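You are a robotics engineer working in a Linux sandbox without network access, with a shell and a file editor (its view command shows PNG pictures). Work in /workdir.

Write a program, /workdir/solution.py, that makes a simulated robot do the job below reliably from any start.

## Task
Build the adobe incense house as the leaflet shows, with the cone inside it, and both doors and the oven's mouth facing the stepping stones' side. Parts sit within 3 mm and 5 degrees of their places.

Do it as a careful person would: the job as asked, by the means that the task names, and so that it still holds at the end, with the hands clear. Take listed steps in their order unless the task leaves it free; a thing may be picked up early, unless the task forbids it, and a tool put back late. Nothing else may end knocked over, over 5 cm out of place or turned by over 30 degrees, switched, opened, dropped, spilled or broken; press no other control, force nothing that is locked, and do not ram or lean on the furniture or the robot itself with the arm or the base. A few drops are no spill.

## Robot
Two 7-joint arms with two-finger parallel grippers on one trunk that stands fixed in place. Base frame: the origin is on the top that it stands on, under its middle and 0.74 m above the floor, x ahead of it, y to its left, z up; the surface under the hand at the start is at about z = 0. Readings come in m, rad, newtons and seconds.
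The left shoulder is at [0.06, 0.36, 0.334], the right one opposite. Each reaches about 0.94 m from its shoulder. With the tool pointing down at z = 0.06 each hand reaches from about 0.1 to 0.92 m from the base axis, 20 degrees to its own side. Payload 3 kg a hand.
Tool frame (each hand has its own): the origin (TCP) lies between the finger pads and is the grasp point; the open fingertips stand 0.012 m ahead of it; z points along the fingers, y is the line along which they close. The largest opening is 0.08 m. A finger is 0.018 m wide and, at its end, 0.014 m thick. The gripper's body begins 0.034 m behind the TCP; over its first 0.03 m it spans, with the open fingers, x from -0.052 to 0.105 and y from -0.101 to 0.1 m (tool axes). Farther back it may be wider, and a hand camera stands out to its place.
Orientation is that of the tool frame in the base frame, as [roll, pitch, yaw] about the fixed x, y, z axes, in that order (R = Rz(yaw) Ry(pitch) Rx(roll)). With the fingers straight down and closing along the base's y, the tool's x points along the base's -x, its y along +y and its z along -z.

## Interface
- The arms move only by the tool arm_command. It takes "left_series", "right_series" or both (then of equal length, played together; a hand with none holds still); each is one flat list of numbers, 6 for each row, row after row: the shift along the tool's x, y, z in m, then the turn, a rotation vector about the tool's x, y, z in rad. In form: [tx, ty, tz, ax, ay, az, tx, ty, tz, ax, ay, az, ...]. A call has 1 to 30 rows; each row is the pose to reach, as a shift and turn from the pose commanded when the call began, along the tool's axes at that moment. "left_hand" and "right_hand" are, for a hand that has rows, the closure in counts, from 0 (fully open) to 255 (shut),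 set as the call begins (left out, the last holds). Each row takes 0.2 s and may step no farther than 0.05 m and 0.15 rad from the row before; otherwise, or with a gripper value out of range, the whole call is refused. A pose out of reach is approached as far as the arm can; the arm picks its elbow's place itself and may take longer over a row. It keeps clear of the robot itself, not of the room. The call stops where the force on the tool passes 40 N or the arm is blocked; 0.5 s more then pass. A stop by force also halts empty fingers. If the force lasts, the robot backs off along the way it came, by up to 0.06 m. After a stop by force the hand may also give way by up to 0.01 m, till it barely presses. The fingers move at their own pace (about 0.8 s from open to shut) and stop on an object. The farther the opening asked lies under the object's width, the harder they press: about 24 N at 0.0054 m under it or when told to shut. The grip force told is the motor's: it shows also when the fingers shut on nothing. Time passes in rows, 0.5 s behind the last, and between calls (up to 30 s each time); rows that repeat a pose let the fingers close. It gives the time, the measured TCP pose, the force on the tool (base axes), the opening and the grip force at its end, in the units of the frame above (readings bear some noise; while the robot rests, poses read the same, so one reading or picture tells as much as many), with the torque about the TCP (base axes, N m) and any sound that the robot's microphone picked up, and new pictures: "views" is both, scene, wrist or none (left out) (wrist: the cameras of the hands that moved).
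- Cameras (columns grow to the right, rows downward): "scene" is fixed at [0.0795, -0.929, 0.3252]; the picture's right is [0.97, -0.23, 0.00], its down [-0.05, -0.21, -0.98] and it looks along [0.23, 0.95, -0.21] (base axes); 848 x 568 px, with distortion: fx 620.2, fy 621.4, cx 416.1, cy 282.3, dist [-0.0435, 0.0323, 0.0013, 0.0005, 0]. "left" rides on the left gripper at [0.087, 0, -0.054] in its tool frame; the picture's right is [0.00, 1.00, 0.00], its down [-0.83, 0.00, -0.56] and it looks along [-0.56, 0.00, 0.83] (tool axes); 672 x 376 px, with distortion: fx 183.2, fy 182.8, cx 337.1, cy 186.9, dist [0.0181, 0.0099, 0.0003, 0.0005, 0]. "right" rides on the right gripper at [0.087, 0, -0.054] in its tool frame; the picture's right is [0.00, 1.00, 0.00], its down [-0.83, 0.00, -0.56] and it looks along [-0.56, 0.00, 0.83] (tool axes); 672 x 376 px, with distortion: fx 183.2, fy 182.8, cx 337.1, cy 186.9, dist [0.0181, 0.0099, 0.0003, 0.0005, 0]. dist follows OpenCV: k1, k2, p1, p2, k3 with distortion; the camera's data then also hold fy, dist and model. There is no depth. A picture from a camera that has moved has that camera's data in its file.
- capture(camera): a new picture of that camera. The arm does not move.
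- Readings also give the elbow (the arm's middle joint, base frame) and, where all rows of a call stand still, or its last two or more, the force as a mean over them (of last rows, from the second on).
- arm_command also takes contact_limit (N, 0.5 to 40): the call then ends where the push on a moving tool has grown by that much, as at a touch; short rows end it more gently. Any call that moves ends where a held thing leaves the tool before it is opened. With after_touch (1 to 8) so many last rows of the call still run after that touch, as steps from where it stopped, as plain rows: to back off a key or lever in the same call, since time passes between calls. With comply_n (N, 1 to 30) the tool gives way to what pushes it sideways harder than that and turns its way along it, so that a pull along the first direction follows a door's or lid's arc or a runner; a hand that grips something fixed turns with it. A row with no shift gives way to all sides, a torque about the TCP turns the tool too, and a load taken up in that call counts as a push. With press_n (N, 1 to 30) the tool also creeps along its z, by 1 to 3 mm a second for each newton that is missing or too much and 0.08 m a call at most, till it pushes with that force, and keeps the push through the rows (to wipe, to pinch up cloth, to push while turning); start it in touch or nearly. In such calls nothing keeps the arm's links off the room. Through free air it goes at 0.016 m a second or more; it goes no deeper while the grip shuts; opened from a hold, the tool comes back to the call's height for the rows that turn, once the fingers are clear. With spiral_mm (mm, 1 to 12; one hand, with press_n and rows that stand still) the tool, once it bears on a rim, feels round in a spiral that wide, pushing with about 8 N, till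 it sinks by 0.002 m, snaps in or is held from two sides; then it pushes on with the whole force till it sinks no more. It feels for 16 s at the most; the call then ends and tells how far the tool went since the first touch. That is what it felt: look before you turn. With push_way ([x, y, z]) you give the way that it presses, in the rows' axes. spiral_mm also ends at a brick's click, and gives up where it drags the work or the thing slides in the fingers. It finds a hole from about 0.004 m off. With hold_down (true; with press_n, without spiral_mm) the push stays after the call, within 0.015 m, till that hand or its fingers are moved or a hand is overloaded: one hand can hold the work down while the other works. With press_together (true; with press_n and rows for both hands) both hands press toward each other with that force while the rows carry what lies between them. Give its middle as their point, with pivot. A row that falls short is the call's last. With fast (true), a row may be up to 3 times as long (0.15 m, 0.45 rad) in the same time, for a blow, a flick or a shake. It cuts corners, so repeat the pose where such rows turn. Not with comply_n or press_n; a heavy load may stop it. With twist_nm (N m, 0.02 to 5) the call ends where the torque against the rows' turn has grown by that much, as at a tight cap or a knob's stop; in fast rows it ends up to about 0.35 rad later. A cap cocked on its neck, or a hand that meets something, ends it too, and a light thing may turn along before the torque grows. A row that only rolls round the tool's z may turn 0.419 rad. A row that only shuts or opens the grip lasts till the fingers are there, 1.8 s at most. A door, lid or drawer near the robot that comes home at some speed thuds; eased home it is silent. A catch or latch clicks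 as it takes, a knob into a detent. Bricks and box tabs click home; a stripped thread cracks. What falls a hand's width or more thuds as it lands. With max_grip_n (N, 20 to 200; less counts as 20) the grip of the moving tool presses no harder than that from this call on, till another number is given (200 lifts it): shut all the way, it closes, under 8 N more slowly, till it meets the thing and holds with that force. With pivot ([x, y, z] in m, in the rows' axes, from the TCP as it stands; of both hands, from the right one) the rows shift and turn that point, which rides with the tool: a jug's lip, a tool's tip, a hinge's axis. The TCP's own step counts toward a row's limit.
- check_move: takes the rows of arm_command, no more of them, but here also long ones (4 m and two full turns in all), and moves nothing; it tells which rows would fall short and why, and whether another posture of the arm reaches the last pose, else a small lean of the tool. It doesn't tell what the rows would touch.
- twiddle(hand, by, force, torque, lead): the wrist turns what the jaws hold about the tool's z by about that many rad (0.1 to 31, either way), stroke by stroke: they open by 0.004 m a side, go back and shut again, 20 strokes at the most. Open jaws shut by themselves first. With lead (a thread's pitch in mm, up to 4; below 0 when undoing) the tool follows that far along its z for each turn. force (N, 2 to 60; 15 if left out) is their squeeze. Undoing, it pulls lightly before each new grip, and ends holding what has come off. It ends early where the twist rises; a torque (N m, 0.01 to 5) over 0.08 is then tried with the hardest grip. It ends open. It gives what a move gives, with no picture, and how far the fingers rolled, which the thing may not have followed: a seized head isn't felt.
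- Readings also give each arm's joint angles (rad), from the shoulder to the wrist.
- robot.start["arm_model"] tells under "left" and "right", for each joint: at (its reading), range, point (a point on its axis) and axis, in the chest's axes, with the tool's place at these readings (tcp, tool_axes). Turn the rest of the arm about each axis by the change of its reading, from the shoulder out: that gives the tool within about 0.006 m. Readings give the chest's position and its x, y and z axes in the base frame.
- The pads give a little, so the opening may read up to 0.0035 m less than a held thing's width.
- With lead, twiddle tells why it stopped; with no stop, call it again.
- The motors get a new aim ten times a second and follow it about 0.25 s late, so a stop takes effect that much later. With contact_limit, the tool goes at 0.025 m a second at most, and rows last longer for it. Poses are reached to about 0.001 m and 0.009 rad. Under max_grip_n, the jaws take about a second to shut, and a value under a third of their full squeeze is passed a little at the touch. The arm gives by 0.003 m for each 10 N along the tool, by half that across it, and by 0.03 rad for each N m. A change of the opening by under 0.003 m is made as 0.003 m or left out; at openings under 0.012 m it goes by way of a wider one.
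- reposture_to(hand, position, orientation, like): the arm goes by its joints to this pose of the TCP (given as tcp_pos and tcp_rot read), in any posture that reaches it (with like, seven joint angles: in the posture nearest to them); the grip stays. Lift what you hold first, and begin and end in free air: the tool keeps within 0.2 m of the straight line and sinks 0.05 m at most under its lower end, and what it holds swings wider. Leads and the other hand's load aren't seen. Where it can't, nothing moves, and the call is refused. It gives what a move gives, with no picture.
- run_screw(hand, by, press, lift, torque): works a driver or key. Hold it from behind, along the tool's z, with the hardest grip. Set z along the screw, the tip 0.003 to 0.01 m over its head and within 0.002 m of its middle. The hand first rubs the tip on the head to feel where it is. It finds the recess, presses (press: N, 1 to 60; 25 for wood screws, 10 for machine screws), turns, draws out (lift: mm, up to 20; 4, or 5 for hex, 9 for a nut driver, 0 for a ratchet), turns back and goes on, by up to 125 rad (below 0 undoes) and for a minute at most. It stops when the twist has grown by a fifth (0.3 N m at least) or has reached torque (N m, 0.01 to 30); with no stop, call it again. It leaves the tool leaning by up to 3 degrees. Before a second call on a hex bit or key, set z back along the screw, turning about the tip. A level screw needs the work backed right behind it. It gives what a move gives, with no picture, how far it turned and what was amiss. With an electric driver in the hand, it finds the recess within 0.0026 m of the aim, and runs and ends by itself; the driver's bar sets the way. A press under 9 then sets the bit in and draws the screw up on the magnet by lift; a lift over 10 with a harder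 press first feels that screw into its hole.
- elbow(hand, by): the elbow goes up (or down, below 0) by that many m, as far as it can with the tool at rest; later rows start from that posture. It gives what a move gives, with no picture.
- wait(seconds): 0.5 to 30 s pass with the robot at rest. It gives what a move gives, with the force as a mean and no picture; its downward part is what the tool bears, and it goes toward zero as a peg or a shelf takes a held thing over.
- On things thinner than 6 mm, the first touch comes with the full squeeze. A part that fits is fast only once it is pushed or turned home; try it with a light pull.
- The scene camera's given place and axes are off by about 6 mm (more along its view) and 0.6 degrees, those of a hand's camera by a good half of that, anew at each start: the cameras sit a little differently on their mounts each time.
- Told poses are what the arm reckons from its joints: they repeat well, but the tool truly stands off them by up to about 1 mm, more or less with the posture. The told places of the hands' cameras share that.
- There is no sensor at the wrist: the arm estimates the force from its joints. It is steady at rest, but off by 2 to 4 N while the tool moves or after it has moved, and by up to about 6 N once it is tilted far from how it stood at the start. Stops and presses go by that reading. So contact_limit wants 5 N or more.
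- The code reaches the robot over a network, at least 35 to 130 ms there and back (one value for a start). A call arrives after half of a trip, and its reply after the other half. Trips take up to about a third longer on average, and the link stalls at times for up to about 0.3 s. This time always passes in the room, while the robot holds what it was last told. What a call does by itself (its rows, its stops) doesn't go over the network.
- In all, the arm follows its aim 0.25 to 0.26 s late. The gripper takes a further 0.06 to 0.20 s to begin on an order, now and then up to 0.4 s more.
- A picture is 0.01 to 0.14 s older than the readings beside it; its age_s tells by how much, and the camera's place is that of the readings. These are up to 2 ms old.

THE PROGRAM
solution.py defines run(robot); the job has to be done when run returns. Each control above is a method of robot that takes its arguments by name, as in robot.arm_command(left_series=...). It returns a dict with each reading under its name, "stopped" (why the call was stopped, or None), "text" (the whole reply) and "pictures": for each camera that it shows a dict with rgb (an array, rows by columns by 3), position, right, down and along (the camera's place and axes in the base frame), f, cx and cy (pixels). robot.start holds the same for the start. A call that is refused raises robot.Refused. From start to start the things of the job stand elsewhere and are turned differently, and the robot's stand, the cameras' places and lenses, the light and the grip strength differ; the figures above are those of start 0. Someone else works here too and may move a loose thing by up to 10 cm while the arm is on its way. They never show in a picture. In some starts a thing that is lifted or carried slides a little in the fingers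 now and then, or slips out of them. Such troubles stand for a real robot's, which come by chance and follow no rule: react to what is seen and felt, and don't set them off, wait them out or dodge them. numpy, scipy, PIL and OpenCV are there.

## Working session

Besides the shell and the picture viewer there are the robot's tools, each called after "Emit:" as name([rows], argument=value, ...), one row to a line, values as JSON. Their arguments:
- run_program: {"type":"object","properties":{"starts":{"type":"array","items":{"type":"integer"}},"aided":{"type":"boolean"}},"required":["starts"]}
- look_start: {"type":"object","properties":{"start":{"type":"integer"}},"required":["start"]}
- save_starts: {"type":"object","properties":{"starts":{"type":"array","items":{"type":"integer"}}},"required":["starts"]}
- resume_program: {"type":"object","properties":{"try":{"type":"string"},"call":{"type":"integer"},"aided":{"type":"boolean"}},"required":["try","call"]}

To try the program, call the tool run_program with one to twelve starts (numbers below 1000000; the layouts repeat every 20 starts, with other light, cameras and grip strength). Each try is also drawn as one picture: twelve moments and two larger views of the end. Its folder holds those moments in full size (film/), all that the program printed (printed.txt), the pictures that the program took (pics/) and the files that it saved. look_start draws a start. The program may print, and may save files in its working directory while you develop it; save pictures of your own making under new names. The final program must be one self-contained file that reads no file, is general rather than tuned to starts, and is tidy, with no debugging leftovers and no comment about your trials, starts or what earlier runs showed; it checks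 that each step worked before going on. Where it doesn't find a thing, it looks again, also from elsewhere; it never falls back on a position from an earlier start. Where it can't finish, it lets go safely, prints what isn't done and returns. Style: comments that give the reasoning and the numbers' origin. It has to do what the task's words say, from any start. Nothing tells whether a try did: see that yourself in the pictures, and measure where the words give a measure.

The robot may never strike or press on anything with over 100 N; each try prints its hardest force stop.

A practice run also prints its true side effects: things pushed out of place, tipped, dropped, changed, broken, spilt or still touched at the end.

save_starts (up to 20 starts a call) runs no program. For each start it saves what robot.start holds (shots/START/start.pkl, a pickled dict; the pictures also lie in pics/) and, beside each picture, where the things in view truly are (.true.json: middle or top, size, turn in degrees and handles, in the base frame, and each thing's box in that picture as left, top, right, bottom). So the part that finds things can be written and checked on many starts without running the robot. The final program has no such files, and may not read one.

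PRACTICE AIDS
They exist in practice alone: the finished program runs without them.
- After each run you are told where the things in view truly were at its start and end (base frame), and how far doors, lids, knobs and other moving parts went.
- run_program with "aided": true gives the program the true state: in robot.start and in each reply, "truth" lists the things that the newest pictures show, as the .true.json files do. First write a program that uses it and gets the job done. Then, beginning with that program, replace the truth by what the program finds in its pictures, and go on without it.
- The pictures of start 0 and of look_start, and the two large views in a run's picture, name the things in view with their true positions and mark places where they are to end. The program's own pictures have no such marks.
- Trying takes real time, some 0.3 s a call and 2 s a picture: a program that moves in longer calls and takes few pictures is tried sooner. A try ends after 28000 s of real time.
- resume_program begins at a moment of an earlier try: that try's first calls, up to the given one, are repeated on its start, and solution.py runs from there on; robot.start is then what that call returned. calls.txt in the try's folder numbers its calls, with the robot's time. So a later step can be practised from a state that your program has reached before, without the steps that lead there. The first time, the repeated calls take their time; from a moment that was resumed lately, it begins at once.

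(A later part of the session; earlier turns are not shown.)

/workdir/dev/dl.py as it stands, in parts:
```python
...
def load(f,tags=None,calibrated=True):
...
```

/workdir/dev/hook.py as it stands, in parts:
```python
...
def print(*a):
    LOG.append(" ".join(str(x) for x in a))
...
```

```bash
cd /workdir; cat dev/tl.py dev/sp.py dev/rl.py dev/slide.py
```

```text
import pickle,sys,glob,numpy as np
C=pickle.load(open(glob.glob(f'/workdir/runs/{sys.argv[1]}/calls.pkl')[0],'rb')); last={}
for i,c in enumerate(C):
    for t in c[3].get('truth',[]) if isinstance(c[3].get('truth'),list) else c[3].get('truth',{}).get('things',[]):
        if any(n in t['name'] for n in sys.argv[2:]):
            k=(t['name'],tuple(t['centre']),t['yaw'],t.get('tilt'))
            if k not in last: last[k]=1; print(i+1,'line',c[1],c[0],*k)
exec(open('/workdir/dev/rl.py').read())
r=Rec(sys.argv[1]); ims=[]
crop=eval(os.environ.get('CROP','(520,440)')); sc=float(os.environ.get('SC',2))
for n in sys.argv[2:]:
    raw=n.endswith('r'); n=int(n.rstrip('r')); ks=[k for k,x in enumerate(r.R) if x[1]==n]
    if ks and not raw: ims.append(r.pic(ks[-1],sc,crop))
    else:
        im=draw(r.view(n),[],[],sc); c=eval(os.environ.get('AT','(336,250)'))
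        ims.append(cv2.getRectSubPix(im,crop,(c[0]*sc,c[1]*sc)))
sheet(ims,min(len(ims),int(os.environ.get('COLS',3))))
exec(open('/workdir/dev/dl.py').read())
exec(open('/workdir/dev/hook.py').read().split('def record')[0])
class Rec:
    def __init__(s,d):
        s.VIEWS,s.R,M=pickle.load(open(glob.glob(f'/workdir/runs/{d}*/rec.pkl')[0],'rb')); s.M={}
        for h,(a,b) in M.items():
            m=Mount.__new__(Mount); m.told,m.error=a,b; s.M[h]=m
    def view(s,n):
        h,r=s.VIEWS[n]; r=dict(r); p=dict(r['pictures'][h]); p['rgb']=cv2.imdecode(p['rgb'],1); r['pictures']={h:p}
        v=View(r,h,s.M[h]); v.reply=r; return v
    def things(s,k): return [make(n,at.copy()) for n,at,b in s.R[k][2]]
    def find(s,tag): return [k for k,r in enumerate(s.R) if tag in r[0]]
    def pic(s,k,scale=2,crop=None,only=None):
        T=s.things(k); names=only or sum(s.R[k][3],[])
        return draw(s.view(s.R[k][1]),[t for t in T if t.name in names],[t for t in T if t.name not in names],scale,crop)
# true pose of a held thing in the tool frame, whenever it changes
exec(open('/workdir/dev/dl.py').read())
for d in sys.argv[1:]:
  for f in sorted(glob.glob(f'/workdir/runs/{d}/calls.pkl')):
    C=pickle.load(open(f,'rb')); ref={}; n=0
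    for i,c in enumerate(C):
        r=c[3]
        if 'truth' not in r or 'left_tcp_pos' not in r or c[0]=='capture': continue
        T=r['truth'] if isinstance(r['truth'],list) else r['truth']['things']
        for h in SIDE:
            if r[h+'_grip_force']<5: ref.pop(h,None); continue
            tool=tool_pose(r,h)
            if h not in ref:
                t=min(T,key=lambda t:np.linalg.norm(np.array(t['centre'])-tool[:3,3])) if T else None
                if t and np.linalg.norm(np.array(t['centre'])-tool[:3,3])<0.06: ref[h]=(t['name'],apply(inverse(tool),t['centre']),t['tilt'],tool); n+=1
                continue
            m=[t for t in T if t['name']==ref[h][0]]
            if not m: continue
            t=min(m,key=lambda t:np.linalg.norm(np.array(t['centre'])-tool[:3,3])); p=apply(inverse(tool),t['centre'])
            if np.linalg.norm(p-ref[h][1])>0.0022 or abs(t['tilt']-ref[h][2])>2.5:
                print(f.split('/')[-2],'call',i+1,'line',c[1],c[0],h,t['name'],'moved',(p-ref[h][1])*1000,'tilt',ref[h][2],t['tilt'],'tool z',round(tool[2,3],3),'open',r[h+'_grip_width'],str(r.get('stopped'))[:60]); ref[h]=(t['name'],p,t['tilt'],tool)
    print(f.split('/')[-2],n,'grips')
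```

```bash
cd /workdir; export OMP_NUM_THREADS=1; python3 dev/slide.py '020_*'; python3 - <<'E'
import pickle
C=pickle.load(open('runs/020_start50/calls.pkl','rb'))
for i in range(209,220):
    c=C[i]; r=c[3]
    print(i+1,c[0],{k:(v if not isinstance(v,list) else len(v)) for k,v in c[2].items()}, r.get('right_tcp_pos'), r.get('right_grip_width'), r.get('right_grip_force'), r.get('stopped'))
    T=r.get('truth'); T=T if isinstance(T,list) or T is None else T['things']
    if T: print('    ',[(t['name'],t['centre'],t['yaw'],t['tilt']) for t in T if 'wall' in t['name']])
print(C[213][3]['text'])
print(C[213][2])
E
```

```text
020_start40 call 95 line 33 arm_command right incense holder moved [-1.2 -0.4 -0.3] tilt 1 7 tool z 0.037 open 0.0292 stopped in row 9 (right hand): the force on the tool changed
020_start40 call 99 line 38 arm_command right incense holder moved [ 0.0  0.6 -0.1] tilt 7 0 tool z 0.04 open 0.0292 None
020_start40 call 100 line 39 arm_command right incense holder moved [-1.1  0.0 -0.2] tilt 0 6 tool z 0.038 open 0.0292 stopped in row 6 (right hand): the force on the tool changed
020_start40 call 104 line 44 arm_command right incense holder moved [-0.1 -0.5  0.4] tilt 6 2 tool z 0.041 open 0.0292 None
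020_start40 call 118 line 56 arm_command right incense holder moved [ 0.2 -0.1 -0.5] tilt 2 5 tool z 0.042 open 0.0292 None
020_start40 call 141 line 80 arm_command right incense holder moved [-0.5 -0.2  0.4] tilt 5 11 tool z 0.328 open 0.0292 None
020_start40 call 142 line 80 arm_command right incense holder moved [-0.2  0.9  0.0] tilt 11 14 tool z 0.36 open 0.0292 None
020_start40 call 166 line 83 arm_command right incense holder moved [ 0.3 -0.3 -0.1] tilt 14 4 tool z 0.068 open 0.0292 None
020_start40 call 172 line 86 arm_command right incense holder moved [-0.2 -0.4  0.0] tilt 4 1 tool z 0.026 open 0.0292 stopped in row 10 (right hand): the force on the tool change
020_start40 call 358 line 200 arm_command right short wall moved [ 0.8 -0.7 -0.8] tilt 0 3 tool z 0.067 open 0.0096 None
020_start40 call 395 line 219 arm_command right short wall moved [ 0.1  0.5 -0.1] tilt 0 3 tool z 0.126 open 0.0096 None
020_start40 call 412 line 244 arm_command right short wall moved [ 0.2 -0.3 -0.7] tilt 3 0 tool z 0.118 open 0.0096 None
020_start40 12 grips
020_start42 6 grips
020_start49 call 436 line 234 arm_command left roof beam moved [-0.0  0.7 -0.3] tilt 0 3 tool z 0.112 open 0.0091 None
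020_start49 call 451 line 245 arm_command left roof beam moved [-0.3 -0.1 -1.0] tilt 3 0 tool z 0.068 open 0.0091 stopped in row 3 (left hand): the force on the tool changed 
020_start49 call 483 line 263 arm_command left roof beam moved [-0.1 -0.5 -1.0] tilt 0 4 tool z 0.112 open 0.0091 None
020_start49 call 494 line 270 arm_command left roof beam moved [-0.8  0.6  1.1] tilt 4 1 tool z 0.021 open 0.0091 None
020_start49 call 531 line 286 arm_command left roof beam moved [ 0.1 -0.5  0.1] tilt 0 4 tool z 0.113 open 0.0091 None
020_start49 call 545 line 297 arm_command left roof beam moved [ 0.3  0.2 -2.5] tilt 4 0 tool z 0.068 open 0.0091 stopped in row 4 (left hand): the force on the tool changed 
020_start49 call 742 line 421 arm_command left dome oven moved [-0.1  0.9 -0.4] tilt 0 11 tool z 0.138 open 0.0405 None
020_start49 call 751 line 428 arm_command left dome oven moved [ 0.3 -0.9  0.0] tilt 11 17 tool z 0.332 open 0.0405 None
020_start49 call 776 line 431 arm_command left dome oven moved [-0.9  0.2 -0.1] tilt 17 11 tool z 0.183 open 0.0405 None
020_start49 call 786 line 438 arm_command left dome oven moved [ 0.2  0.4  0.4] tilt 11 15 tool z 0.328 open 0.0405 None
020_start49 call 811 line 441 arm_command left dome oven moved [ 0.9 -0.3  0.3] tilt 15 9 tool z 0.182 open 0.0405 None
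020_start49 call 821 line 448 arm_command left dome oven moved [-1.0 -0.2  0.5] tilt 9 15 tool z 0.33 open 0.0405 None
020_start49 call 846 line 451 arm_command left dome oven moved [ 1.0  0.4 -0.7] tilt 15 9 tool z 0.178 open 0.0405 None
020_start49 call 856 line 458 arm_command left dome oven moved [-0.1  0.4  0.1] tilt 9 15 tool z 0.328 open 0.0405 None
020_start49 call 881 line 461 arm_command left dome oven moved [-0.2 -0.7  0.5] tilt 15 9 tool z 0.141 open 0.0405 None
020_start49 call 891 line 468 arm_command left dome oven moved [-0.2  0.6 -0.4] tilt 9 16 tool z 0.361 open 0.0405 None
020_start49 call 916 line 471 arm_command left dome oven moved [ 0.4 -0.4  0.1] tilt 16 9 tool z 0.18 open 0.0405 None
020_start49 call 923 line 474 arm_command left dome oven moved [ 0.1 -0.1 -0.5] tilt 9 2 tool z 0.025 open 0.0405 stopped in row 11 (left hand): the force on the tool changed
020_start49 call 969 line 496 arm_command left dome oven moved [-0.1  0.1  0.0] tilt 0 4 tool z 0.141 open 0.0409 None
020_start49 17 grips
020_start50 call 214 line 97 arm_command right plain wall moved [ -0.2 -11.3  57.6] tilt 0 22 tool z 0.116 open 0.0 stopped in row 5 (right hand): the held thing left the tool;
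020_start50 4 grips
020_start53 call 630 line 359 arm_command left dome oven moved [ 0.6 -0.4 -0.3] tilt 0 5 tool z 0.04 open 0.0405 None
020_start53 call 683 line 407 arm_command left dome oven moved [-0.1  0.4  0.6] tilt 5 10 tool z 0.306 open 0.0405 None
020_start53 call 684 line 407 arm_command left dome oven moved [ 0.3  0.1  0.3] tilt 10 13 tool z 0.36 open 0.0405 None
020_start53 call 708 line 410 arm_command left dome oven moved [-0.3  0.0 -0.6] tilt 13 6 tool z 0.182 open 0.0405 None
020_start53 15 grips
020_start59 call 560 line 302 arm_command left upper room moved [  25.0  130.6  111.5] tilt 0 175 tool z 0.153 open 0.0 stopped in row 4 (left hand): the held thing left the tool; 
020_start59 11 grips
210 arm_command {'right_series': 6, 'right_hand': 255} [0.3786, 0.2741, 0.0582] 0.0099 21.3 None
     [('door wall', [0.166, 0.045, 0.041], -72.0, 0), ('plain wall', [0.379, 0.273, 0.042], -93.0, 0), ('short wall', [0.425, 0.307, 0.042], -93.0, 0), ('short wall', [0.421, 0.235, 0.042], -93.0, 0)]
211 wait {'seconds': 0.5} [0.3786, 0.274, 0.0582] 0.0099 20.5 None
     [('door wall', [0.166, 0.045, 0.041], -72.0, 0), ('plain wall', [0.379, 0.273, 0.042], -93.0, 0), ('short wall', [0.425, 0.307, 0.042], -93.0, 0), ('short wall', [0.421, 0.235, 0.042], -93.0, 0)]
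212 capture {'camera': 'right'} None None None None
     [('door wall', [0.166, 0.045, 0.041], -72.0, 0), ('plain wall', [0.379, 0.273, 0.042], -93.0, 0), ('short wall', [0.425, 0.307, 0.042], -93.0, 0), ('short wall', [0.421, 0.235, 0.042], -93.0, 0)]
213 arm_command {'right_series': 30} [0.3787, 0.2741, 0.0705] 0.0099 21.0 None
     [('door wall', [0.166, 0.045, 0.041], -72.0, 0), ('plain wall', [0.379, 0.273, 0.054], -93.0, 0), ('short wall', [0.425, 0.307, 0.042], -93.0, 0), ('short wall', [0.421, 0.235, 0.042], -93.0, 0)]
214 arm_command {'right_series': 30} [0.3785, 0.2745, 0.1158] 0.0 16.6 stopped in row 5 (right hand): the held thing left the tool; the commanded pose is now the measured one
     [('door wall', [0.166, 0.045, 0.041], -72.0, 0), ('plain wall', [0.39, 0.273, 0.042], -93.0, 22), ('short wall', [0.425, 0.307, 0.042], -93.0, 0), ('short wall', [0.421, 0.235, 0.042], -93.0, 0)]
215 arm_command {'right_series': 6, 'right_hand': 230} [0.3785, 0.2744, 0.1156] 0.008 0.0 None
     [('door wall', [0.166, 0.045, 0.041], -72.0, 0), ('plain wall', [0.403, 0.271, 0.029], -91.0, 73), ('short wall', [0.456, 0.305, 0.017], -93.0, 107), ('short wall', [0.454, 0.233, 0.016], -93.0, 110)]
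216 arm_command {'right_series': 42} [0.378, 0.2744, 0.148] 0.008 0.1 None
     [('door wall', [0.166, 0.045, 0.041], -72.0, 0), ('plain wall', [0.403, 0.271, 0.029], -91.0, 73), ('short wall', [0.456, 0.305, 0.017], -93.0, 107), ('short wall', [0.454, 0.233, 0.016], -93.0, 110)]
217 check_move {'right_series': 90} None None None None
     [('door wall', [0.166, 0.045, 0.041], -72.0, 0), ('plain wall', [0.403, 0.271, 0.029], -91.0, 73), ('short wall', [0.456, 0.305, 0.017], -93.0, 107), ('short wall', [0.454, 0.233, 0.016], -93.0, 110)]
218 arm_command {'right_series': 144} [0.4249, -0.4717, 0.3153] 0.008 0.1 None
     [('door wall', [0.166, 0.045, 0.041], -72.0, 0), ('plain wall', [0.403, 0.271, 0.029], -91.0, 73), ('short wall', [0.456, 0.305, 0.017], -93.0, 107), ('short wall', [0.454, 0.233, 0.016], -93.0, 110)]
219 arm_command {'right_series': 54} [0.4404, -0.7193, 0.3603] 0.008 0.1 None
     [('door wall', [0.166, 0.045, 0.041], -72.0, 0), ('plain wall', [0.403, 0.271, 0.029], -91.0, 73), ('short wall', [0.456, 0.305, 0.017], -93.0, 107), ('short wall', [0.454, 0.233, 0.016], -93.0, 110)]
220 reposture_to {'hand': 'right', 'position': 3, 'orientation': 3, 'like': 7} [0.4404, -0.7201, 0.3601] 0.008 0.1 None
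     [('door wall', [0.166, 0.045, 0.041], -72.0, 0), ('plain wall', [0.403, 0.271, 0.029], -91.0, 73), ('short wall', [0.456, 0.305, 0.017], -93.0, 107), ('short wall', [0.454, 0.233, 0.016], -93.0, 110)]
time_s: 375.6
left_tcp_pos: [0.4402, 0.7199, 0.36]
left_tcp_rot: [-3.14, 0.004, 1.918]
left_wrist_force: [-1.1, -1.5, -0.7]
left_mean force: [-1.16, -1.6, -0.66]
left_ft_torque: [0.19, -0.26, -0.04]
left_grip_width: 0.0382
left_grip_force: 0.0
left_joint angles: [0.485, -0.248, -1.169, 2.094, -0.246, 1.159, -1.796]
left_elbow: [0.0539, 0.449, 0.6482]
right_tcp_pos: [0.3785, 0.2745, 0.1158]
right_tcp_rot: [3.138, 0.0, -1.627]
right_wrist_force: [-1.5, 0.2, -0.2]
right_mean force: [-1.49, -0.01, -0.06]
right_ft_torque: [-0.19, -0.1, 0.14]
right_grip_width: 0.0
right_grip_force: 16.6
right_joint angles: [1.093, 0.752, 0.016, 1.522, -0.01, 0.869, -0.405]
right_elbow: [0.1859, -0.114, 0.5079]
right joints allow a turn about the tool's z of: [2.793, -3.665]
chest position: [0.0002, -0.0001, 0.3339]
chest axes: [[1.0, 0.0, 0.0], [0.0, 1.0, 0.0], [0.0, 0.0, 1.0]]
stopped in row 5 (right hand): the held thing left the tool; the commanded pose is now the measured one
{'right_series': [-5.551115123125783e-17, 5.388968791958382e-05, -0.014999903196405498, -4.336808689942018e-19, -5.737947614896499e-19, -6.70107441634308e-19, -5.551115123125783e-17, 0.00010777937583916763, -0.029999806392810996, -4.336808689942018e-19, -5.737947614896499e-19, -6.70107441634308e-19, -5.551115123125783e-17, 0.00016166906375880696, -0.044999709589216494, -4.336808689942018e-19, -5.737947614896499e-19, -6.70107441634308e-19, -5.551115123125783e-17, 0.00016166906375880696, -0.044999709589216494, -4.336808689942018e-19, -5.737947614896499e-19, -6.70107441634308e-19, -5.551115123125783e-17, 0.00016166906375880696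, -0.044999709589216494, -4.336808689942018e-19, -5.737947614896499e-19, -6.70107441634308e-19]}
```

View /workdir/runs/020_start50/film.png

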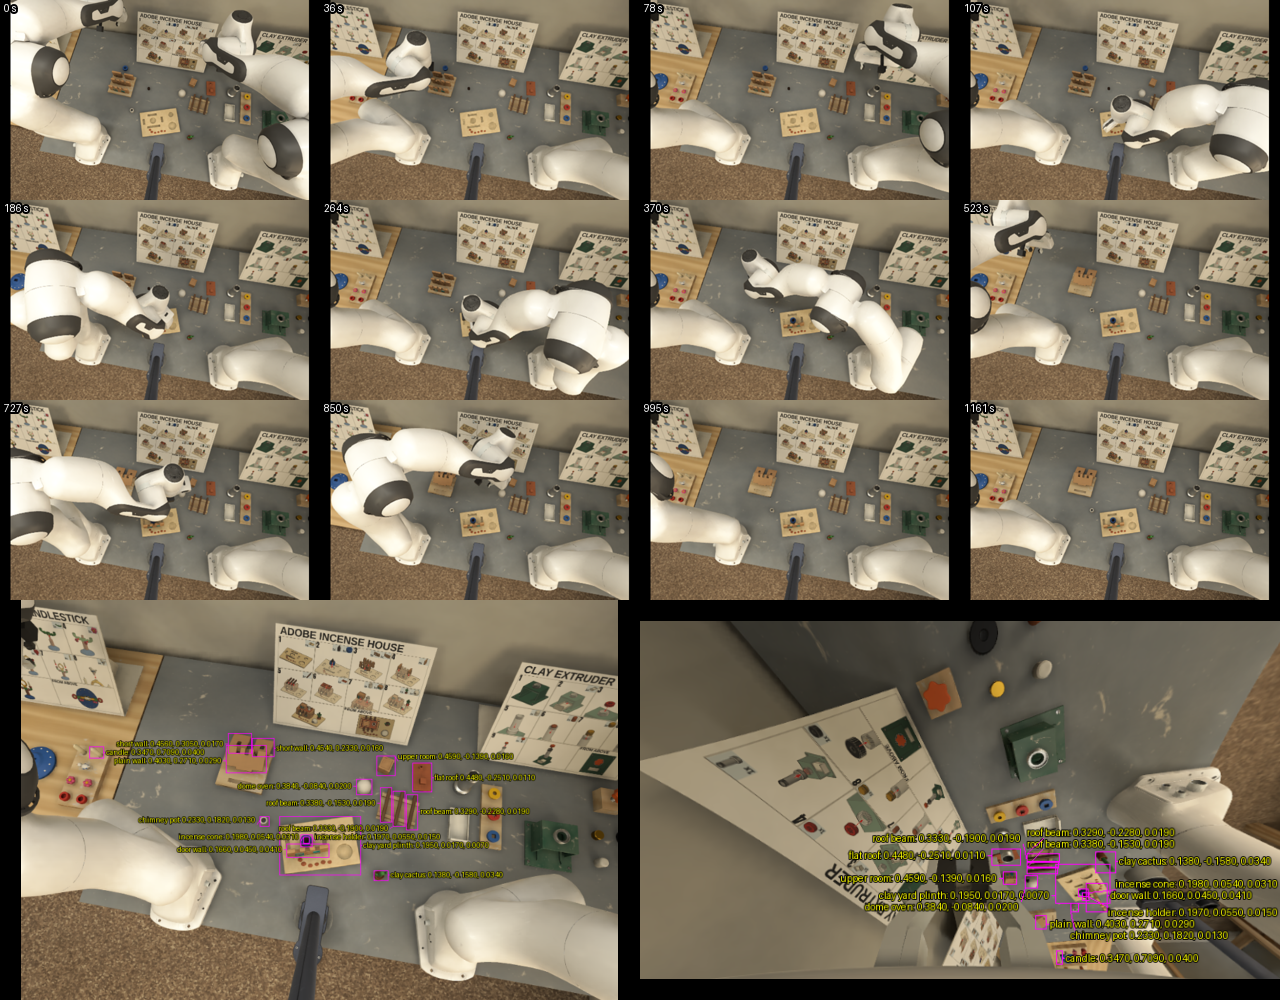

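```bash
cd /workdir; echo 59; grep -n -v "^     trim\|^   check:\|posture" runs/020_start59/log.txt | cut -c1-200 | awk -F: '$1>=278 && $1<=308'; python3 dev/tl.py 020_start59 "upper room"; echo 42; grep -n -v "^     trim\|^   check:\|posture" runs/020_start42/log.txt | cut -c1-200 | awk -F: '$1>=100 && $1<=185'; python3 dev/tl.py 020_start42 "plain wall"
```

```text
59
278:  look plan room left cost 9.7 [521.7 261.5 86.4 -15.7 0.0 0.0]
279:     measure room #97 | room 56 1.00 [0.0 -1.1 -0.0 0.0 -0.0 -0.0]
280:     feel [0.1 -0.2 0.1 -0.2 -0.2 0.1] False [0.7, 1.0, 1.8] 0.0798
281:     measure room #98 | room 61 1.00 [0.0 -0.2 -0.0 -0.0 0.0 0.0]
282:  heading room 2 [552.6 252.2 1.2 -0.0 0.0 74.4]
284:  look plan room left cost 8.4 [567.7 281.3 86.4 -115.6 0.0 0.0]
285:     measure room #99 | room 66 0.98 [-0.6 0.7 0.0 0.0 0.0 -0.0]
286:     feel [0.8 -0.1 0.3 -0.0 0.0 0.2] False [0.5, -1.2, 0.0] 0.0798
287:     measure room #100 | room 72 0.97 [-0.1 -0.3 0.1 0.0 0.0 -0.0]
288:  heading room 1 [552.5 252.3 1.2 -0.0 0.0 74.3]
290:  look plan room left cost 5.7 [521.7 261.6 86.4 -15.7 0.0 0.0]
291:     measure room #101 | room 55 1.00 [0.0 -1.3 0.0 0.0 0.0 -0.0]
292:     feel [-0.3 0.3 0.2 0.0 -0.1 0.1] False [0.6, -1.6, 0.7] 0.0798
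293:     measure room #102 | room 61 1.00 [-0.2 0.1 -0.0 -0.0 -0.0 -0.0]
294:  heading room 1 [552.5 252.2 1.1 -0.0 -0.0 74.3]
296:  plan room left cost 9.1 [552.5 252.2 36.3 -105.7 12.0 0.0] [320.0 -160.0 35.2 -209.9 12.0 0.0] 5 6 0.18
297:     measure room #103 | room 67 1.00 [-0.5 0.5 0.1 -0.0 0.0 -0.0]
298:     feel [-0.3 0.3 -0.3 -0.2 -0.1 -0.1] False [0.9, -0.5, 1.6] 0.056
299:     measure room #104 | room 158 0.97 [0.6 -0.2 1.2 -0.0 0.0 0.1]
301:   grip room 0.0353 27.1 [-0.2, 0.4, 1.4]
302:     held 0.97 [-0.2 -0.1 0.2 0.0 -0.8 -0.1]
303:      call 560 arm_command stopped in row 4 (left hand): the held thing left the tool; the commanded pose is now the measured one []
304:Looking again: the left arm stopped: stopped in row 4 (left hand): the held thing left the tool; the commanded pose is now the measured one.
305:== upper room 939.4
306:The room has slipped out of the fingers.
1 line 0 arm_command upper room (0.552, 0.253, 0.016) 74.0 0
554 line 300 arm_command upper room (0.551, 0.253, 0.016) 74.0 0
557 line 302 arm_command upper room (0.551, 0.253, 0.028) 74.0 0
558 line 302 arm_command upper room (0.551, 0.252, 0.09) 74.0 0
560 line 302 arm_command upper room (0.56, 0.217, 0.018) 9.0 175
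42
100:      call 211 arm_command stopped in row 13 (left hand): the force on the tool changed by as much as was asked; the commanded pose now lies on the row's line, as far along as the tool got []
101:     feel [0.2 -0.5 1.6 0.1 0.1 -0.1] True [0.0, -1.6, 1.6] 0.01
102:   lowered plain wall: 0.1 mm left (0, 0) 0.0
103:     house #41 | plinth 363 0.87 [0.4 -0.3 -0.2 0.1 -0.1 -0.0]
104:     seated #41 | plain wall 149 0.99 [0.0 0.0 0.0 0.0 0.3 0.1]
105:   seated plain wall: 0.4 mm 0.3 deg [0.1 0.4 0.2 0.1 0.2 0.2]
107:== left wall 390.1
108:  plan short wall left cost 0.7 [363.9 36.5 58.4 -90.5 -0.0 0.0] [226.9 -43.8 56.6 -182.1 0.1 -0.0] 6 4 0.18
109:     measure short wall #42 | short wall 67 0.90 [4.2 0.1 0.1 -0.0 0.0 0.1]
110:     feel [0.3 -0.1 0.4 -0.1 0.1 0.1] False [-0.5, -2.5, 1.7] 0.0218
111:     measure short wall #43 | short wall 117 0.80 [-0.1 0.2 -0.0 -0.0 -0.0 0.3]
113:   grip short wall 0.0098 28.1 [0.9, -0.1, 0.5]
114:     held 1.00 [2.1 0.1 1.1 -0.0 -1.3 0.1]
115:     track #45 88 1.00 px 1.1 0.8 [0.7 -0.1 -0.3 0.1 1.0 -0.1] MOVED [-0.0 -0.1 0.0 0.1 1.3 -0.1]
116:     house #45 | plinth 452 0.87 [-0.3 0.2 0.3 0.1 -0.1 0.1]
117:     track #46 88 1.00 px 0.5 0.8 [0.5 0.0 -0.2 -0.0 0.0 -0.1] 
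118:     house #46 | plinth 449 0.85 [-0.4 0.2 -0.2 0.0 0.1 -0.0]
119:     feel [-0.3 0.1 -0.3 -0.1 -0.1 0.2] False [-0.4, -1.9, 1.8] 0.0098
120:     track #47 86 1.00 px 0.1 0.6 [0.3 0.0 -0.1 0.0 -0.5 -0.0] 
121:     house #47 | plinth 458 0.91 [0.4 -0.1 0.3 -0.1 -0.1 -0.1]
122:     lean [ 0.0  0.0]
124:      call 252 arm_command stopped in row 6 (left hand): the force on the tool changed by as much as was asked; the commanded pose now lies on the row's line, as far along as the tool got []
125:     feel [-0.3 0.3 30.2 -0.0 -0.2 0.1] True [-1.2, -1.2, 2.9] 0.0098
126:   lowered left wall: 60.2 mm left (0, 0) 0.0
127:     track #48 86 1.00 px 0.1 1.4 [1.2 -0.0 -0.5 0.0 -0.8 -0.0] MOVED [1.2 -0.0 -0.5 0.0 -0.8 -0.0]
128:     house #48 | plinth 463 0.93 [-0.0 0.0 -0.1 -0.0 -0.0 0.0]
129:     lean [ 0.0 -0.0]
131:     feel [0.1 0.2 0.1 0.0 -0.4 -0.1] False [-2.0, -0.8, -0.2] 0.0098
132:   lowered left wall: 30.1 mm left (0, 0) 0.0
133:     track #49 55 1.00 px 0.2 0.3 [0.1 0.0 -0.2 0.0 0.2 -0.0] 
134:     house #49 | plinth 486 0.77 [-0.8 1.1 0.3 -0.6 0.0 -1.0]
135:     lean [ 0.7  0.2]
137:     feel [-0.3 0.2 -0.2 0.1 0.0 -0.0] False [0.7, -0.9, 0.5] 0.0098
138:   lowered left wall: 9.8 mm left (0, 0) 0.0
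139:     track #50 38 1.00 px 0.1 0.7 [0.1 0.0 -0.2 0.0 0.2 -0.1] 
140:     house #50 | plinth 414 0.59 [0.8 -1.2 -0.2 0.4 0.0 1.0]
141:Looking again: the plinth is not where it was seen.
142:== left wall 453.5
145:  search leaflet 0.30 [361.3 -101.7 0.1 0.0 0.0 -15.1]
146:     track #57 87 0.97 px 0.1 0.8 [0.3 0.0 0.1 -0.1 -0.6 0.0] 
147:     house #57 | plinth 511 0.77 [0.1 0.5 -0.2 0.4 -0.1 -0.2]
148:     feel [-0.1 0.0 -0.2 -0.2 0.1 -0.3] False [0.0, -1.3, 1.7] 0.0098
149:     track #58 87 0.99 px 0.7 0.3 [-0.3 0.0 0.4 -0.1 -0.5 -0.0] 
150:     house #58 | plinth 518 0.77 [-0.1 0.5 0.1 0.2 0.0 0.1]
151:     lean [ 0.0  0.0]
153:     feel [-0.7 0.6 0.8 0.2 -0.2 -0.3] False [-1.2, -0.1, 0.5] 0.0098
154:   lowered left wall: 30.8 mm left (0, 0) 0.0
155:     track #59 57 1.00 px 0.6 0.4 [0.4 0.0 -0.1 -0.0 -0.7 0.0] 
156:     house #59 | plinth 571 0.71 [-0.1 -0.5 0.3 0.3 0.2 0.0]
157:     lean [ 1.8  1.4]
159:     feel [0.0 0.6 -0.1 -0.4 0.1 -0.0] False [-0.7, -2.1, 0.5] 0.0098
160:   lowered left wall: 9.9 mm left (0, 0) 1.4
161:     track #60 39 1.00 px 0.9 1.1 [0.7 -0.0 0.0 -0.0 -0.9 0.0] 
162:     house #60 | plinth 520 0.74 [-0.3 0.1 0.0 -0.1 0.2 -0.1]
163:     lean [-0.0 -1.1]
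165:     feel [0.8 -0.2 0.9 0.1 -0.4 -0.1] False [1.6, -1.3, 5.5] 0.0098
166:   lowered left wall: -0.6 mm left (0, 0) 1.4
167:     house #61 | plinth 567 0.76 [0.6 0.3 -0.6 -0.2 -0.3 0.0]
168:     seated #61 | short wall 46 0.85 [-1.3 -0.2 -0.0 0.0 0.1 -0.4]
169:   seated left wall: 1.0 mm 0.3 deg [0.3 0.1 1.0 0.0 -0.0 -0.3]
171:== right wall 547.3
172:  plan short wall left cost 0.8 [364.1 109.2 58.9 -90.6 -0.0 0.0] [223.6 -145.5 56.5 -182.0 0.1 0.0] 6 4 0.18
173:     measure short wall #62 | short wall 72 0.81 [1.0 0.7 -0.2 -0.0 -0.0 0.2]
174:     feel [0.6 0.3 -0.9 -0.2 -0.1 -0.1] False [-1.0, -0.7, 0.9] 0.0218
175:     measure short wall #63 | short wall 154 0.92 [0.1 -0.0 -0.2 -0.0 -0.0 0.1]
177:   grip short wall 0.0098 28.9 [-0.4, 0.2, 2.8]
178:     held 1.00 [0.1 -0.0 0.3 -0.0 -2.2 -0.1]
179:     track #65 84 0.99 px 0.1 1.9 [-0.7 0.0 0.0 0.1 1.4 -0.1] MOVED [-0.7 0.0 0.0 0.1 1.4 -0.1]
180:     house #65 | plinth 483 0.64 [-0.3 -0.5 -0.2 0.1 -0.1 0.0]
181:Looking again: the plain wall is no longer in its place.
182:== right wall 578.6
185:  search leaflet 0.33 [361.4 -101.7 0.0 -0.0 0.0 -15.0]
1 line 0 arm_command plain wall (0.32, 0.073, 0.042) -91.0 0
199 line 93 arm_command plain wall (0.321, 0.073, 0.054) -91.0 0
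200 line 93 arm_command plain wall (0.32, 0.073, 0.099) -91.0 0
202 line 93 arm_command plain wall (0.258, -0.096, 0.12) -92.0 0
205 line 95 arm_command plain wall (0.257, -0.096, 0.12) -92.0 0
206 line 95 arm_command plain wall (0.257, -0.096, 0.05) -92.0 0
207 line 96 wait plain wall (0.258, -0.096, 0.05) -92.0 0
209 line 98 arm_command plain wall (0.258, -0.095, 0.05) -92.0 0
210 line 98 arm_command plain wall (0.258, -0.095, 0.051) -92.0 0
211 line 99 arm_command plain wall (0.258, -0.096, 0.041) -92.0 0
258 line 130 arm_command plain wall (0.26, -0.096, 0.041) -92.0 3
261 line 135 arm_command plain wall (0.262, -0.096, 0.041) -92.0 7
262 line 135 arm_command plain wall (0.262, -0.096, 0.041) -92.0 8
263 line 135 arm_command plain wall (0.263, -0.096, 0.041) -92.0 9
264 line 136 arm_command plain wall (0.288, -0.096, 0.016) -92.0 111
```

```bash
cd /workdir; export OMP_NUM_THREADS=1; SC=3 CROP="(520,620)" AT="(336,230)" python3 dev/sp.py 020_start42 42 43 44r; grep -n "search rack\|door wall #\|plain wall #" runs/020_start42/log.txt | head -12
```

```text
10:  search rack 0.90 [320.2 72.9 0.4 0.0 -0.0 -90.5]
67:     measure door wall #30 | door wall 168 0.92 [-0.1 0.2 -0.1 -0.0 0.0 -0.1]
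69:     measure door wall #31 | door wall 315 0.90 [0.0 0.4 -0.0 -0.0 0.0 -0.1]
88:     measure plain wall #36 | plain wall 172 0.99 [0.3 -0.2 -0.0 -0.0 0.0 0.0]
90:     measure plain wall #37 | plain wall 314 0.91 [-0.3 0.3 0.3 -0.0 0.0 -0.3]
```

View /workdir/pics/a.png

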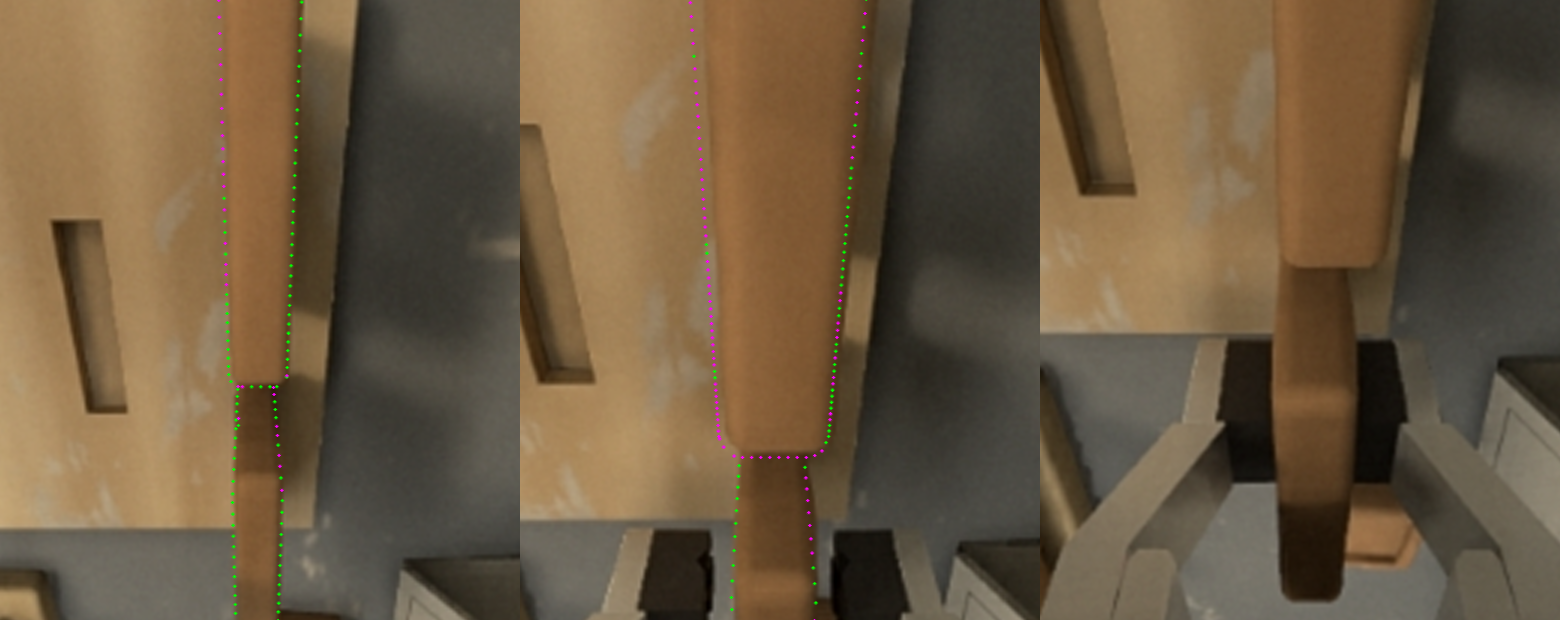

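```bash
cd /workdir; echo 40; grep -n -v "^     trim\|^   check:\|posture" runs/020_start40/log.txt | cut -c1-170 | awk -F: '($1>=19 && $1<=50) || ($1>=76 && $1<=108) || ($1>=190 && $1<=262)'; grep -n "== flat roof" -A14 runs/020_start40/log.txt | head -40 | cut -c1-200
```

```text
40
19:  search cone 0.96 [479.1 198.0 0.1 0.0 -0.0 0.2]
20:== incense holder 128.2
21:  plan holder right cost 9.9 [192.8 327.0 24.2 166.1 30.0 0.0] [290.9 14.3 30.6 163.1 30.0 0.0] 9 5 0.18
22:     measure holder #18 | holder 46 1.00 [-1.2 0.7 -0.2 -0.0 -0.0 -0.0]
23:     feel [-0.9 0.3 0.3 -0.2 0.3 0.1] False [0.1, -2.7, -0.1] 0.0522
24:     measure holder #19 | holder 99 1.00 [1.0 -0.3 0.8 0.0 -0.0 -0.0]
26:   grip holder 0.0292 36.3 [-0.4, -1.0, -0.2]
27:     held 1.00 [-2.1 -0.0 0.2 0.0 0.9 -0.0]
28:     track #21 39 0.92 px 0.6 0.3 [-0.9 -0.1 0.9 -0.0 -1.9 0.0] 
29:     house #21 | plinth 520 0.95 [-0.0 -0.4 0.0 -0.0 -0.1 0.2]
30:     feel [-0.5 -0.1 0.3 0.0 0.1 0.0] False [-0.6, -1.5, -0.2] 0.0292
31:     track #22 40 0.95 px 0.3 0.5 [-0.5 -0.0 1.0 0.0 -2.7 -0.0] 
32:     house #22 | plinth 428 0.86 [0.1 -0.4 0.5 -0.0 0.0 0.0]
34:      call 95 arm_command stopped in row 9 (right hand): the force on the tool changed by as much as was asked; the commanded pose now lies on the row's line, as far a
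35:     feel [1.5 -0.0 6.7 -0.0 -0.1 0.0] True [1.2, -0.3, 1.0] 0.0292
36:   lowered incense holder: 5.2 mm left (0, 0) 0.0
37:     track #23 46 0.98 px 2.5 0.4 [0.3 0.0 0.6 0.0 -8.1 -0.0] MOVED [1.3 -0.0 -0.2 -0.0 -7.4 -0.0]
38:     house #23 | plinth 409 0.87 [0.1 -0.3 -0.1 -0.0 -0.0 0.0]
40:      call 100 arm_command stopped in row 6 (right hand): the force on the tool changed by as much as was asked; the commanded pose now lies on the row's line, as far 
41:     feel [0.2 -0.2 8.1 -0.0 0.0 -0.1] True [0.4, 0.2, -0.2] 0.0292
42:   lowered incense holder: 6.6 mm left (-0.8, 0) 0.0
43:     track #24 58 0.98 px 1.3 0.6 [-1.4 -0.0 1.9 -0.0 -5.5 -0.0] MOVED [0.7 0.1 -0.1 -0.0 -4.1 -0.0]
44:     house #24 | plinth 447 0.92 [0.0 0.0 0.0 0.1 0.0 -0.1]
46:      call 107 arm_command stopped in row 8 (right hand): the force on the tool changed by as much as was asked; the commanded pose now lies on the row's line, as far 
47:     feel [0.7 0.5 7.8 0.2 0.0 -0.1] True [0.1, -1.2, 0.6] 0.0292
48:   lowered incense holder: 6.3 mm left (-1.6, 0) 0.0
49:     track #25 58 0.98 px 0.7 0.6 [-1.3 -0.0 1.8 0.0 -4.1 -0.0] 
50:     house #25 | plinth 449 0.93 [-0.1 0.6 0.1 0.1 -0.0 -0.1]
76:      call 137 arm_command stopped in row 7 (right hand): the force on the tool changed by as much as was asked; the commanded pose now lies on the row's line, as far 
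77:     feel [0.4 0.6 8.6 0.2 0.3 0.0] True [1.3, -1.0, 1.6] 0.0292
78:   lowered incense holder: 7.1 mm left (1.6, 0) 0.0
79:Looking again: the incense holder does not go in.
80:== incense holder 251.9
83:  search leaflet 0.00 None
84:     track #36 57 1.00 px 1.0 0.7 [-1.9 -0.1 2.2 -0.0 -4.5 0.0] MOVED [0.5 -0.1 -0.1 -0.0 -3.0 0.0]
85:     feel [-0.0 -0.1 -0.3 -0.3 0.3 0.2] False [0.0, 0.6, -0.1] 0.0292
86:     track #37 57 1.00 px 0.2 0.7 [-2.3 -0.1 2.2 -0.0 -1.2 0.0] 
87:      call 172 arm_command stopped in row 10 (right hand): the force on the tool changed by as much as was asked; the commanded pose now lies on the row's line, as far
88:     feel [-0.2 0.4 3.2 -0.3 -0.1 0.0] True [-0.2, -0.2, 0.4] 0.0292
89:     measure holder #38 | holder 65 1.00 [-4.6 0.9 -0.3 -0.0 -0.0 0.0]
91:== incense holder 323.0
92:  plan holder left cost 2.7 [376.4 -236.4 20.2 -122.1 0.0 0.0] [284.0 16.3 27.2 -121.8 0.2 0.1] 8 4 0.18
93:     measure holder #39 | holder 54 0.98 [0.7 -1.0 -0.2 -0.0 -0.0 0.0]
94:     feel [0.3 0.0 0.1 0.1 0.3 0.0] False [-0.4, 0.3, 0.5] 0.0522
95:     measure holder #40 | holder 139 0.99 [0.2 0.3 1.0 -0.0 -0.0 0.0]
97:   grip holder 0.03 35.9 [-1.4, -0.1, -0.5]
98:     held 0.98 [-0.9 -0.1 0.9 -0.1 -1.7 0.0]
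99:     track #42 66 0.98 px 0.1 0.1 [-0.1 0.0 0.1 -0.1 0.1 -0.0] 
100:     house #42 | plinth 376 1.00 [0.0 -0.7 0.2 -0.2 0.1 -0.1]
101:     feel [-0.4 0.4 -0.7 -0.1 -0.1 0.1] False [-1.1, 0.2, 0.8] 0.03
102:     track #43 66 0.95 px 0.1 0.1 [-0.0 -0.0 0.0 0.0 0.3 0.0] 
103:     house #43 | plinth 363 0.91 [-0.0 0.0 0.2 -0.0 0.1 -0.0]
105:      call 209 arm_command stopped in row 12 (left hand): the force on the tool changed by as much as was asked; the commanded pose now lies on the row's line, as far
106:     feel [-0.3 0.1 2.5 -0.0 0.0 0.2] True [-0.8, 0.7, 1.3] 0.03
107:   lowered incense holder: 1.0 mm left (0, 0) 0.0
108:     house #44 | plinth 395 1.00 [-0.3 -0.0 -0.2 -0.0 -0.0 0.0]
190:     feel [-0.2 0.3 -0.0 0.2 0.1 -0.3] False [-0.7, 0.1, 0.1] 0.0096
191:   lowered left wall: 30.0 mm left (0, 0) 0.0
192:     track #68 58 0.97 px 1.8 2.0 [0.8 0.0 0.2 -0.0 1.6 0.0] MOVED [0.8 0.0 0.2 -0.0 1.6 0.0]
193:     house #68 | plinth 446 0.90 [-0.1 -0.2 0.3 -0.2 -0.1 0.1]
194:     lean [ 0.2  0.0]
196:     feel [-0.6 -0.0 -0.2 0.0 -0.1 -0.1] False [-0.9, 0.3, 0.3] 0.0096
197:   lowered left wall: 9.8 mm left (0, 0) 0.0
198:     track #69 39 0.97 px 0.5 1.6 [0.1 -0.0 -0.4 0.0 0.4 -0.1] MOVED [0.1 -0.0 -0.4 0.0 0.4 -0.1]
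199:     house #69 | plinth 432 0.78 [0.0 -0.0 0.3 0.0 0.1 -0.1]
200:     lean [ 3.8 -0.1]
202:     feel [0.7 0.1 1.3 0.3 -0.1 -0.4] False [2.5, 1.5, 1.6] 0.0096
203:   lowered left wall: -0.2 mm left (0, 0) 1.2
204:     house #70 | plinth 449 0.93 [0.0 0.1 -0.4 0.0 -0.1 0.1]
205:     seated #70 | short wall 39 1.00 [0.1 -0.1 -0.0 -0.0 -0.0 0.0]
206:   seated left wall: 2.2 mm 0.2 deg [2.2 0.4 0.5 0.1 -0.1 0.2]
208:== right wall 620.6
209:  plan short wall right cost 1.6 [385.5 235.5 58.4 99.4 -0.0 -0.0] [282.2 -34.6 57.4 178.3 0.1 0.1] 8 4 0.18
210:     measure short wall #71 | short wall 71 0.92 [-0.3 0.1 -0.0 0.0 0.0 0.4]
211:     feel [-0.3 0.0 -0.6 -0.0 -0.1 0.2] False [-1.2, 1.3, 0.5] 0.0218
212:     measure short wall #72 | short wall 159 0.91 [-0.2 0.0 -0.2 0.0 -0.0 -0.2]
214:   grip short wall 0.0096 35.9 [-1.2, 1.4, 0.3]
215:     held 0.93 [0.4 -0.1 0.2 -0.1 0.5 0.1]
216:     track #74 87 1.00 px 3.7 3.7 [-0.9 -0.0 -0.5 0.0 -2.3 0.1] MOVED [-0.9 -0.0 -0.5 0.0 -2.3 0.1]
217:     house #74 | plinth 461 0.90 [-0.0 -0.3 -0.4 0.0 0.0 -0.0]
218:     track #75 86 0.99 px 0.1 0.3 [-0.3 -0.0 0.3 0.0 0.1 0.0] 
219:     house #75 | plinth 463 0.89 [0.3 -0.2 -0.2 -0.0 -0.1 0.0]
220:     feel [0.1 0.4 -0.3 0.1 -0.4 -0.3] False [-0.1, 0.3, 0.2] 0.0096
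221:     track #76 87 0.99 px 0.6 0.6 [-0.8 -0.0 0.6 0.1 1.5 0.1] 
222:     house #76 | plinth 467 0.91 [-0.2 0.1 -0.1 0.1 -0.1 0.0]
223:     lean [ 0.0  0.0]
225:      call 399 arm_command stopped in row 7 (right hand): the force on the tool changed by as much as was asked; the commanded pose now lies on the row's line, as far
226:     feel [0.2 -0.0 28.7 0.1 -0.0 -0.1] True [0.0, 0.7, -0.1] 0.0096
227:   lowered right wall: 58.7 mm left (0, 0) 0.0
228:     track #77 87 0.97 px 0.1 0.8 [-1.0 -0.0 0.8 0.0 1.0 0.0] 
229:     house #77 | plinth 466 0.90 [-0.0 0.1 0.1 0.1 0.1 0.1]
230:     lean [ 0.2  0.1]
232:      call 403 arm_command stopped in row 3 (right hand): the force on the tool changed by as much as was asked; the commanded pose now lies on the row's line, as far
233:     feel [0.0 0.1 29.1 0.0 0.0 0.0] True [-1.0, 0.0, 0.2] 0.0096
234:   lowered right wall: 59.1 mm left (0, 0) 0.0
235:     track #78 87 0.99 px 0.4 0.7 [-1.1 -0.0 0.8 0.1 1.0 0.0] 
236:     house #78 | plinth 468 0.91 [-0.2 0.1 -0.4 -0.0 0.0 0.0]
237:     lean [ 0.1  0.1]
239:      call 408 arm_command stopped in row 4 (right hand): the force on the tool changed by as much as was asked; the commanded pose now lies on the row's line, as far
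240:     feel [0.5 0.2 29.4 0.0 0.0 0.0] True [-1.0, 0.4, 0.7] 0.0096
241:   lowered right wall: 59.4 mm left (-0.8, 0) 0.0
242:     track #79 88 0.99 px 1.9 1.6 [0.6 -0.0 0.4 0.1 2.4 -0.1] MOVED [0.6 -0.0 0.4 0.1 2.4 -0.1]
243:     house #79 | plinth 458 0.92 [0.2 0.0 0.4 -0.0 0.0 0.0]
244:     lean [ 0.1  0.0]
246:     feel [0.6 0.2 0.8 0.1 -0.0 -0.3] False [0.0, 0.1, 0.7] 0.0096
247:   lowered right wall: 30.8 mm left (0.8, 0) 0.0
248:     track #80 54 1.00 px 0.1 0.1 [0.2 0.0 -0.1 0.0 0.2 -0.0] 
249:     house #80 | plinth 508 0.92 [0.2 -0.2 0.3 -0.2 -0.1 -0.1]
250:     lean [ 0.2  0.1]
252:     feel [-0.4 -0.2 -0.0 -0.2 -0.1 0.1] False [-0.9, -0.9, 0.3] 0.0096
253:   lowered right wall: 10.0 mm left (0.8, 0) 0.0
254:     track #81 35 1.00 px 0.2 0.3 [0.4 0.0 -0.0 0.0 0.4 -0.0] 
255:     house #81 | plinth 557 0.90 [-0.0 0.0 -0.1 0.1 -0.0 0.0]
256:     lean [ 0.5  0.1]
258:     feel [0.3 0.2 0.9 0.2 -0.1 0.0] False [-1.3, 0.6, 2.0] 0.0096
259:   lowered right wall: -0.6 mm left (0.8, 0) 0.0
260:     house #82 | plinth 519 0.92 [-0.3 0.3 0.1 0.1 0.1 -0.1]
261:     seated #82 | short wall 43 0.98 [-2.3 0.0 0.1 -0.0 0.1 -0.1]
262:   seated right wall: 3.0 mm 0.2 deg [-3.1 -0.1 -0.0 0.0 0.1 0.1]
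449:== flat roof 1097.4
450-  heading roof 22 [501.8 -317.9 1.0 0.0 0.0 -151.6]
451-  plan roof right cost 9.7 [521.7 -316.9 26.5 -61.6 -45.0 0.0] [292.8 34.4 89.3 -1.9 -44.8 -0.1] 4 6 0.18
452-      call 684 arm_command stopped in row 21 (right hand): the arm was blocked (hand on something outside); the commanded pose is now the measured one []
453-Looking again: the right arm stopped: stopped in row 21 (right hand): the arm was blocked (hand on something outside); the commanded pose is now the measured one.
454:== flat roof 1105.3
455-     posture right [0.482, -0.251, -1.164, 2.098, -0.253, 1.154, -1.789]
456-     posture left [0.496, -0.257, -1.175, 2.096, -0.258, 1.161, -1.785]
457-     posture right [0.487, -0.255, -1.168, 2.1, -0.258, 1.154, -1.785]
458-  search leaflet 0.62 [492.9 -362.5 -0.0 0.0 0.0 -1.4]
459-Looking again: no arm can take the roof where it stands.
460:== flat roof 1163.3
461-     posture left [0.506, -0.265, -1.183, 2.096, -0.265, 1.161, -1.782]
462-     posture right [0.501, -0.258, -1.18, 2.096, -0.26, 1.159, -1.785]
463-Looking again: no arm can take the roof where it stands.
464:== flat roof 1228.9
465-     posture left [0.494, -0.257, -1.175, 2.098, -0.26, 1.157, -1.782]
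466-     posture right [0.489, -0.26, -1.169, 2.098, -0.262, 1.157, -1.787]
467-Looking again: no arm can take the roof where it stands.
468:== flat roof 1287.2
469-     posture left [0.494, -0.258, -1.175, 2.096, -0.258, 1.157, -1.789]
470-     posture right [0.511, -0.264, -1.189, 2.093, -0.269, 1.164, -1.78]
471-Looking again: no arm can take the roof where it stands.
472:== flat roof 1345.7
473-     posture left [0.492, -0.255, -1.175, 2.094, -0.255, 1.161, -1.787]
474-     posture right [0.487, -0.264, -1.166, 2.103, -0.267, 1.154, -1.773]
475-Looking again: no arm can take the roof where it stands.
476:== flat roof 1410.8
477-     posture left [0.51, -0.265, -1.187, 2.094, -0.269, 1.162, -1.777]
478-     posture right [0.489, -0.258, -1.169, 2.1, -0.258, 1.155, -1.782]
479-Looking again: no arm can take the roof where it stands.
480-Not done: flat roof, upper room, chimney pot, dome oven, cactus.
```

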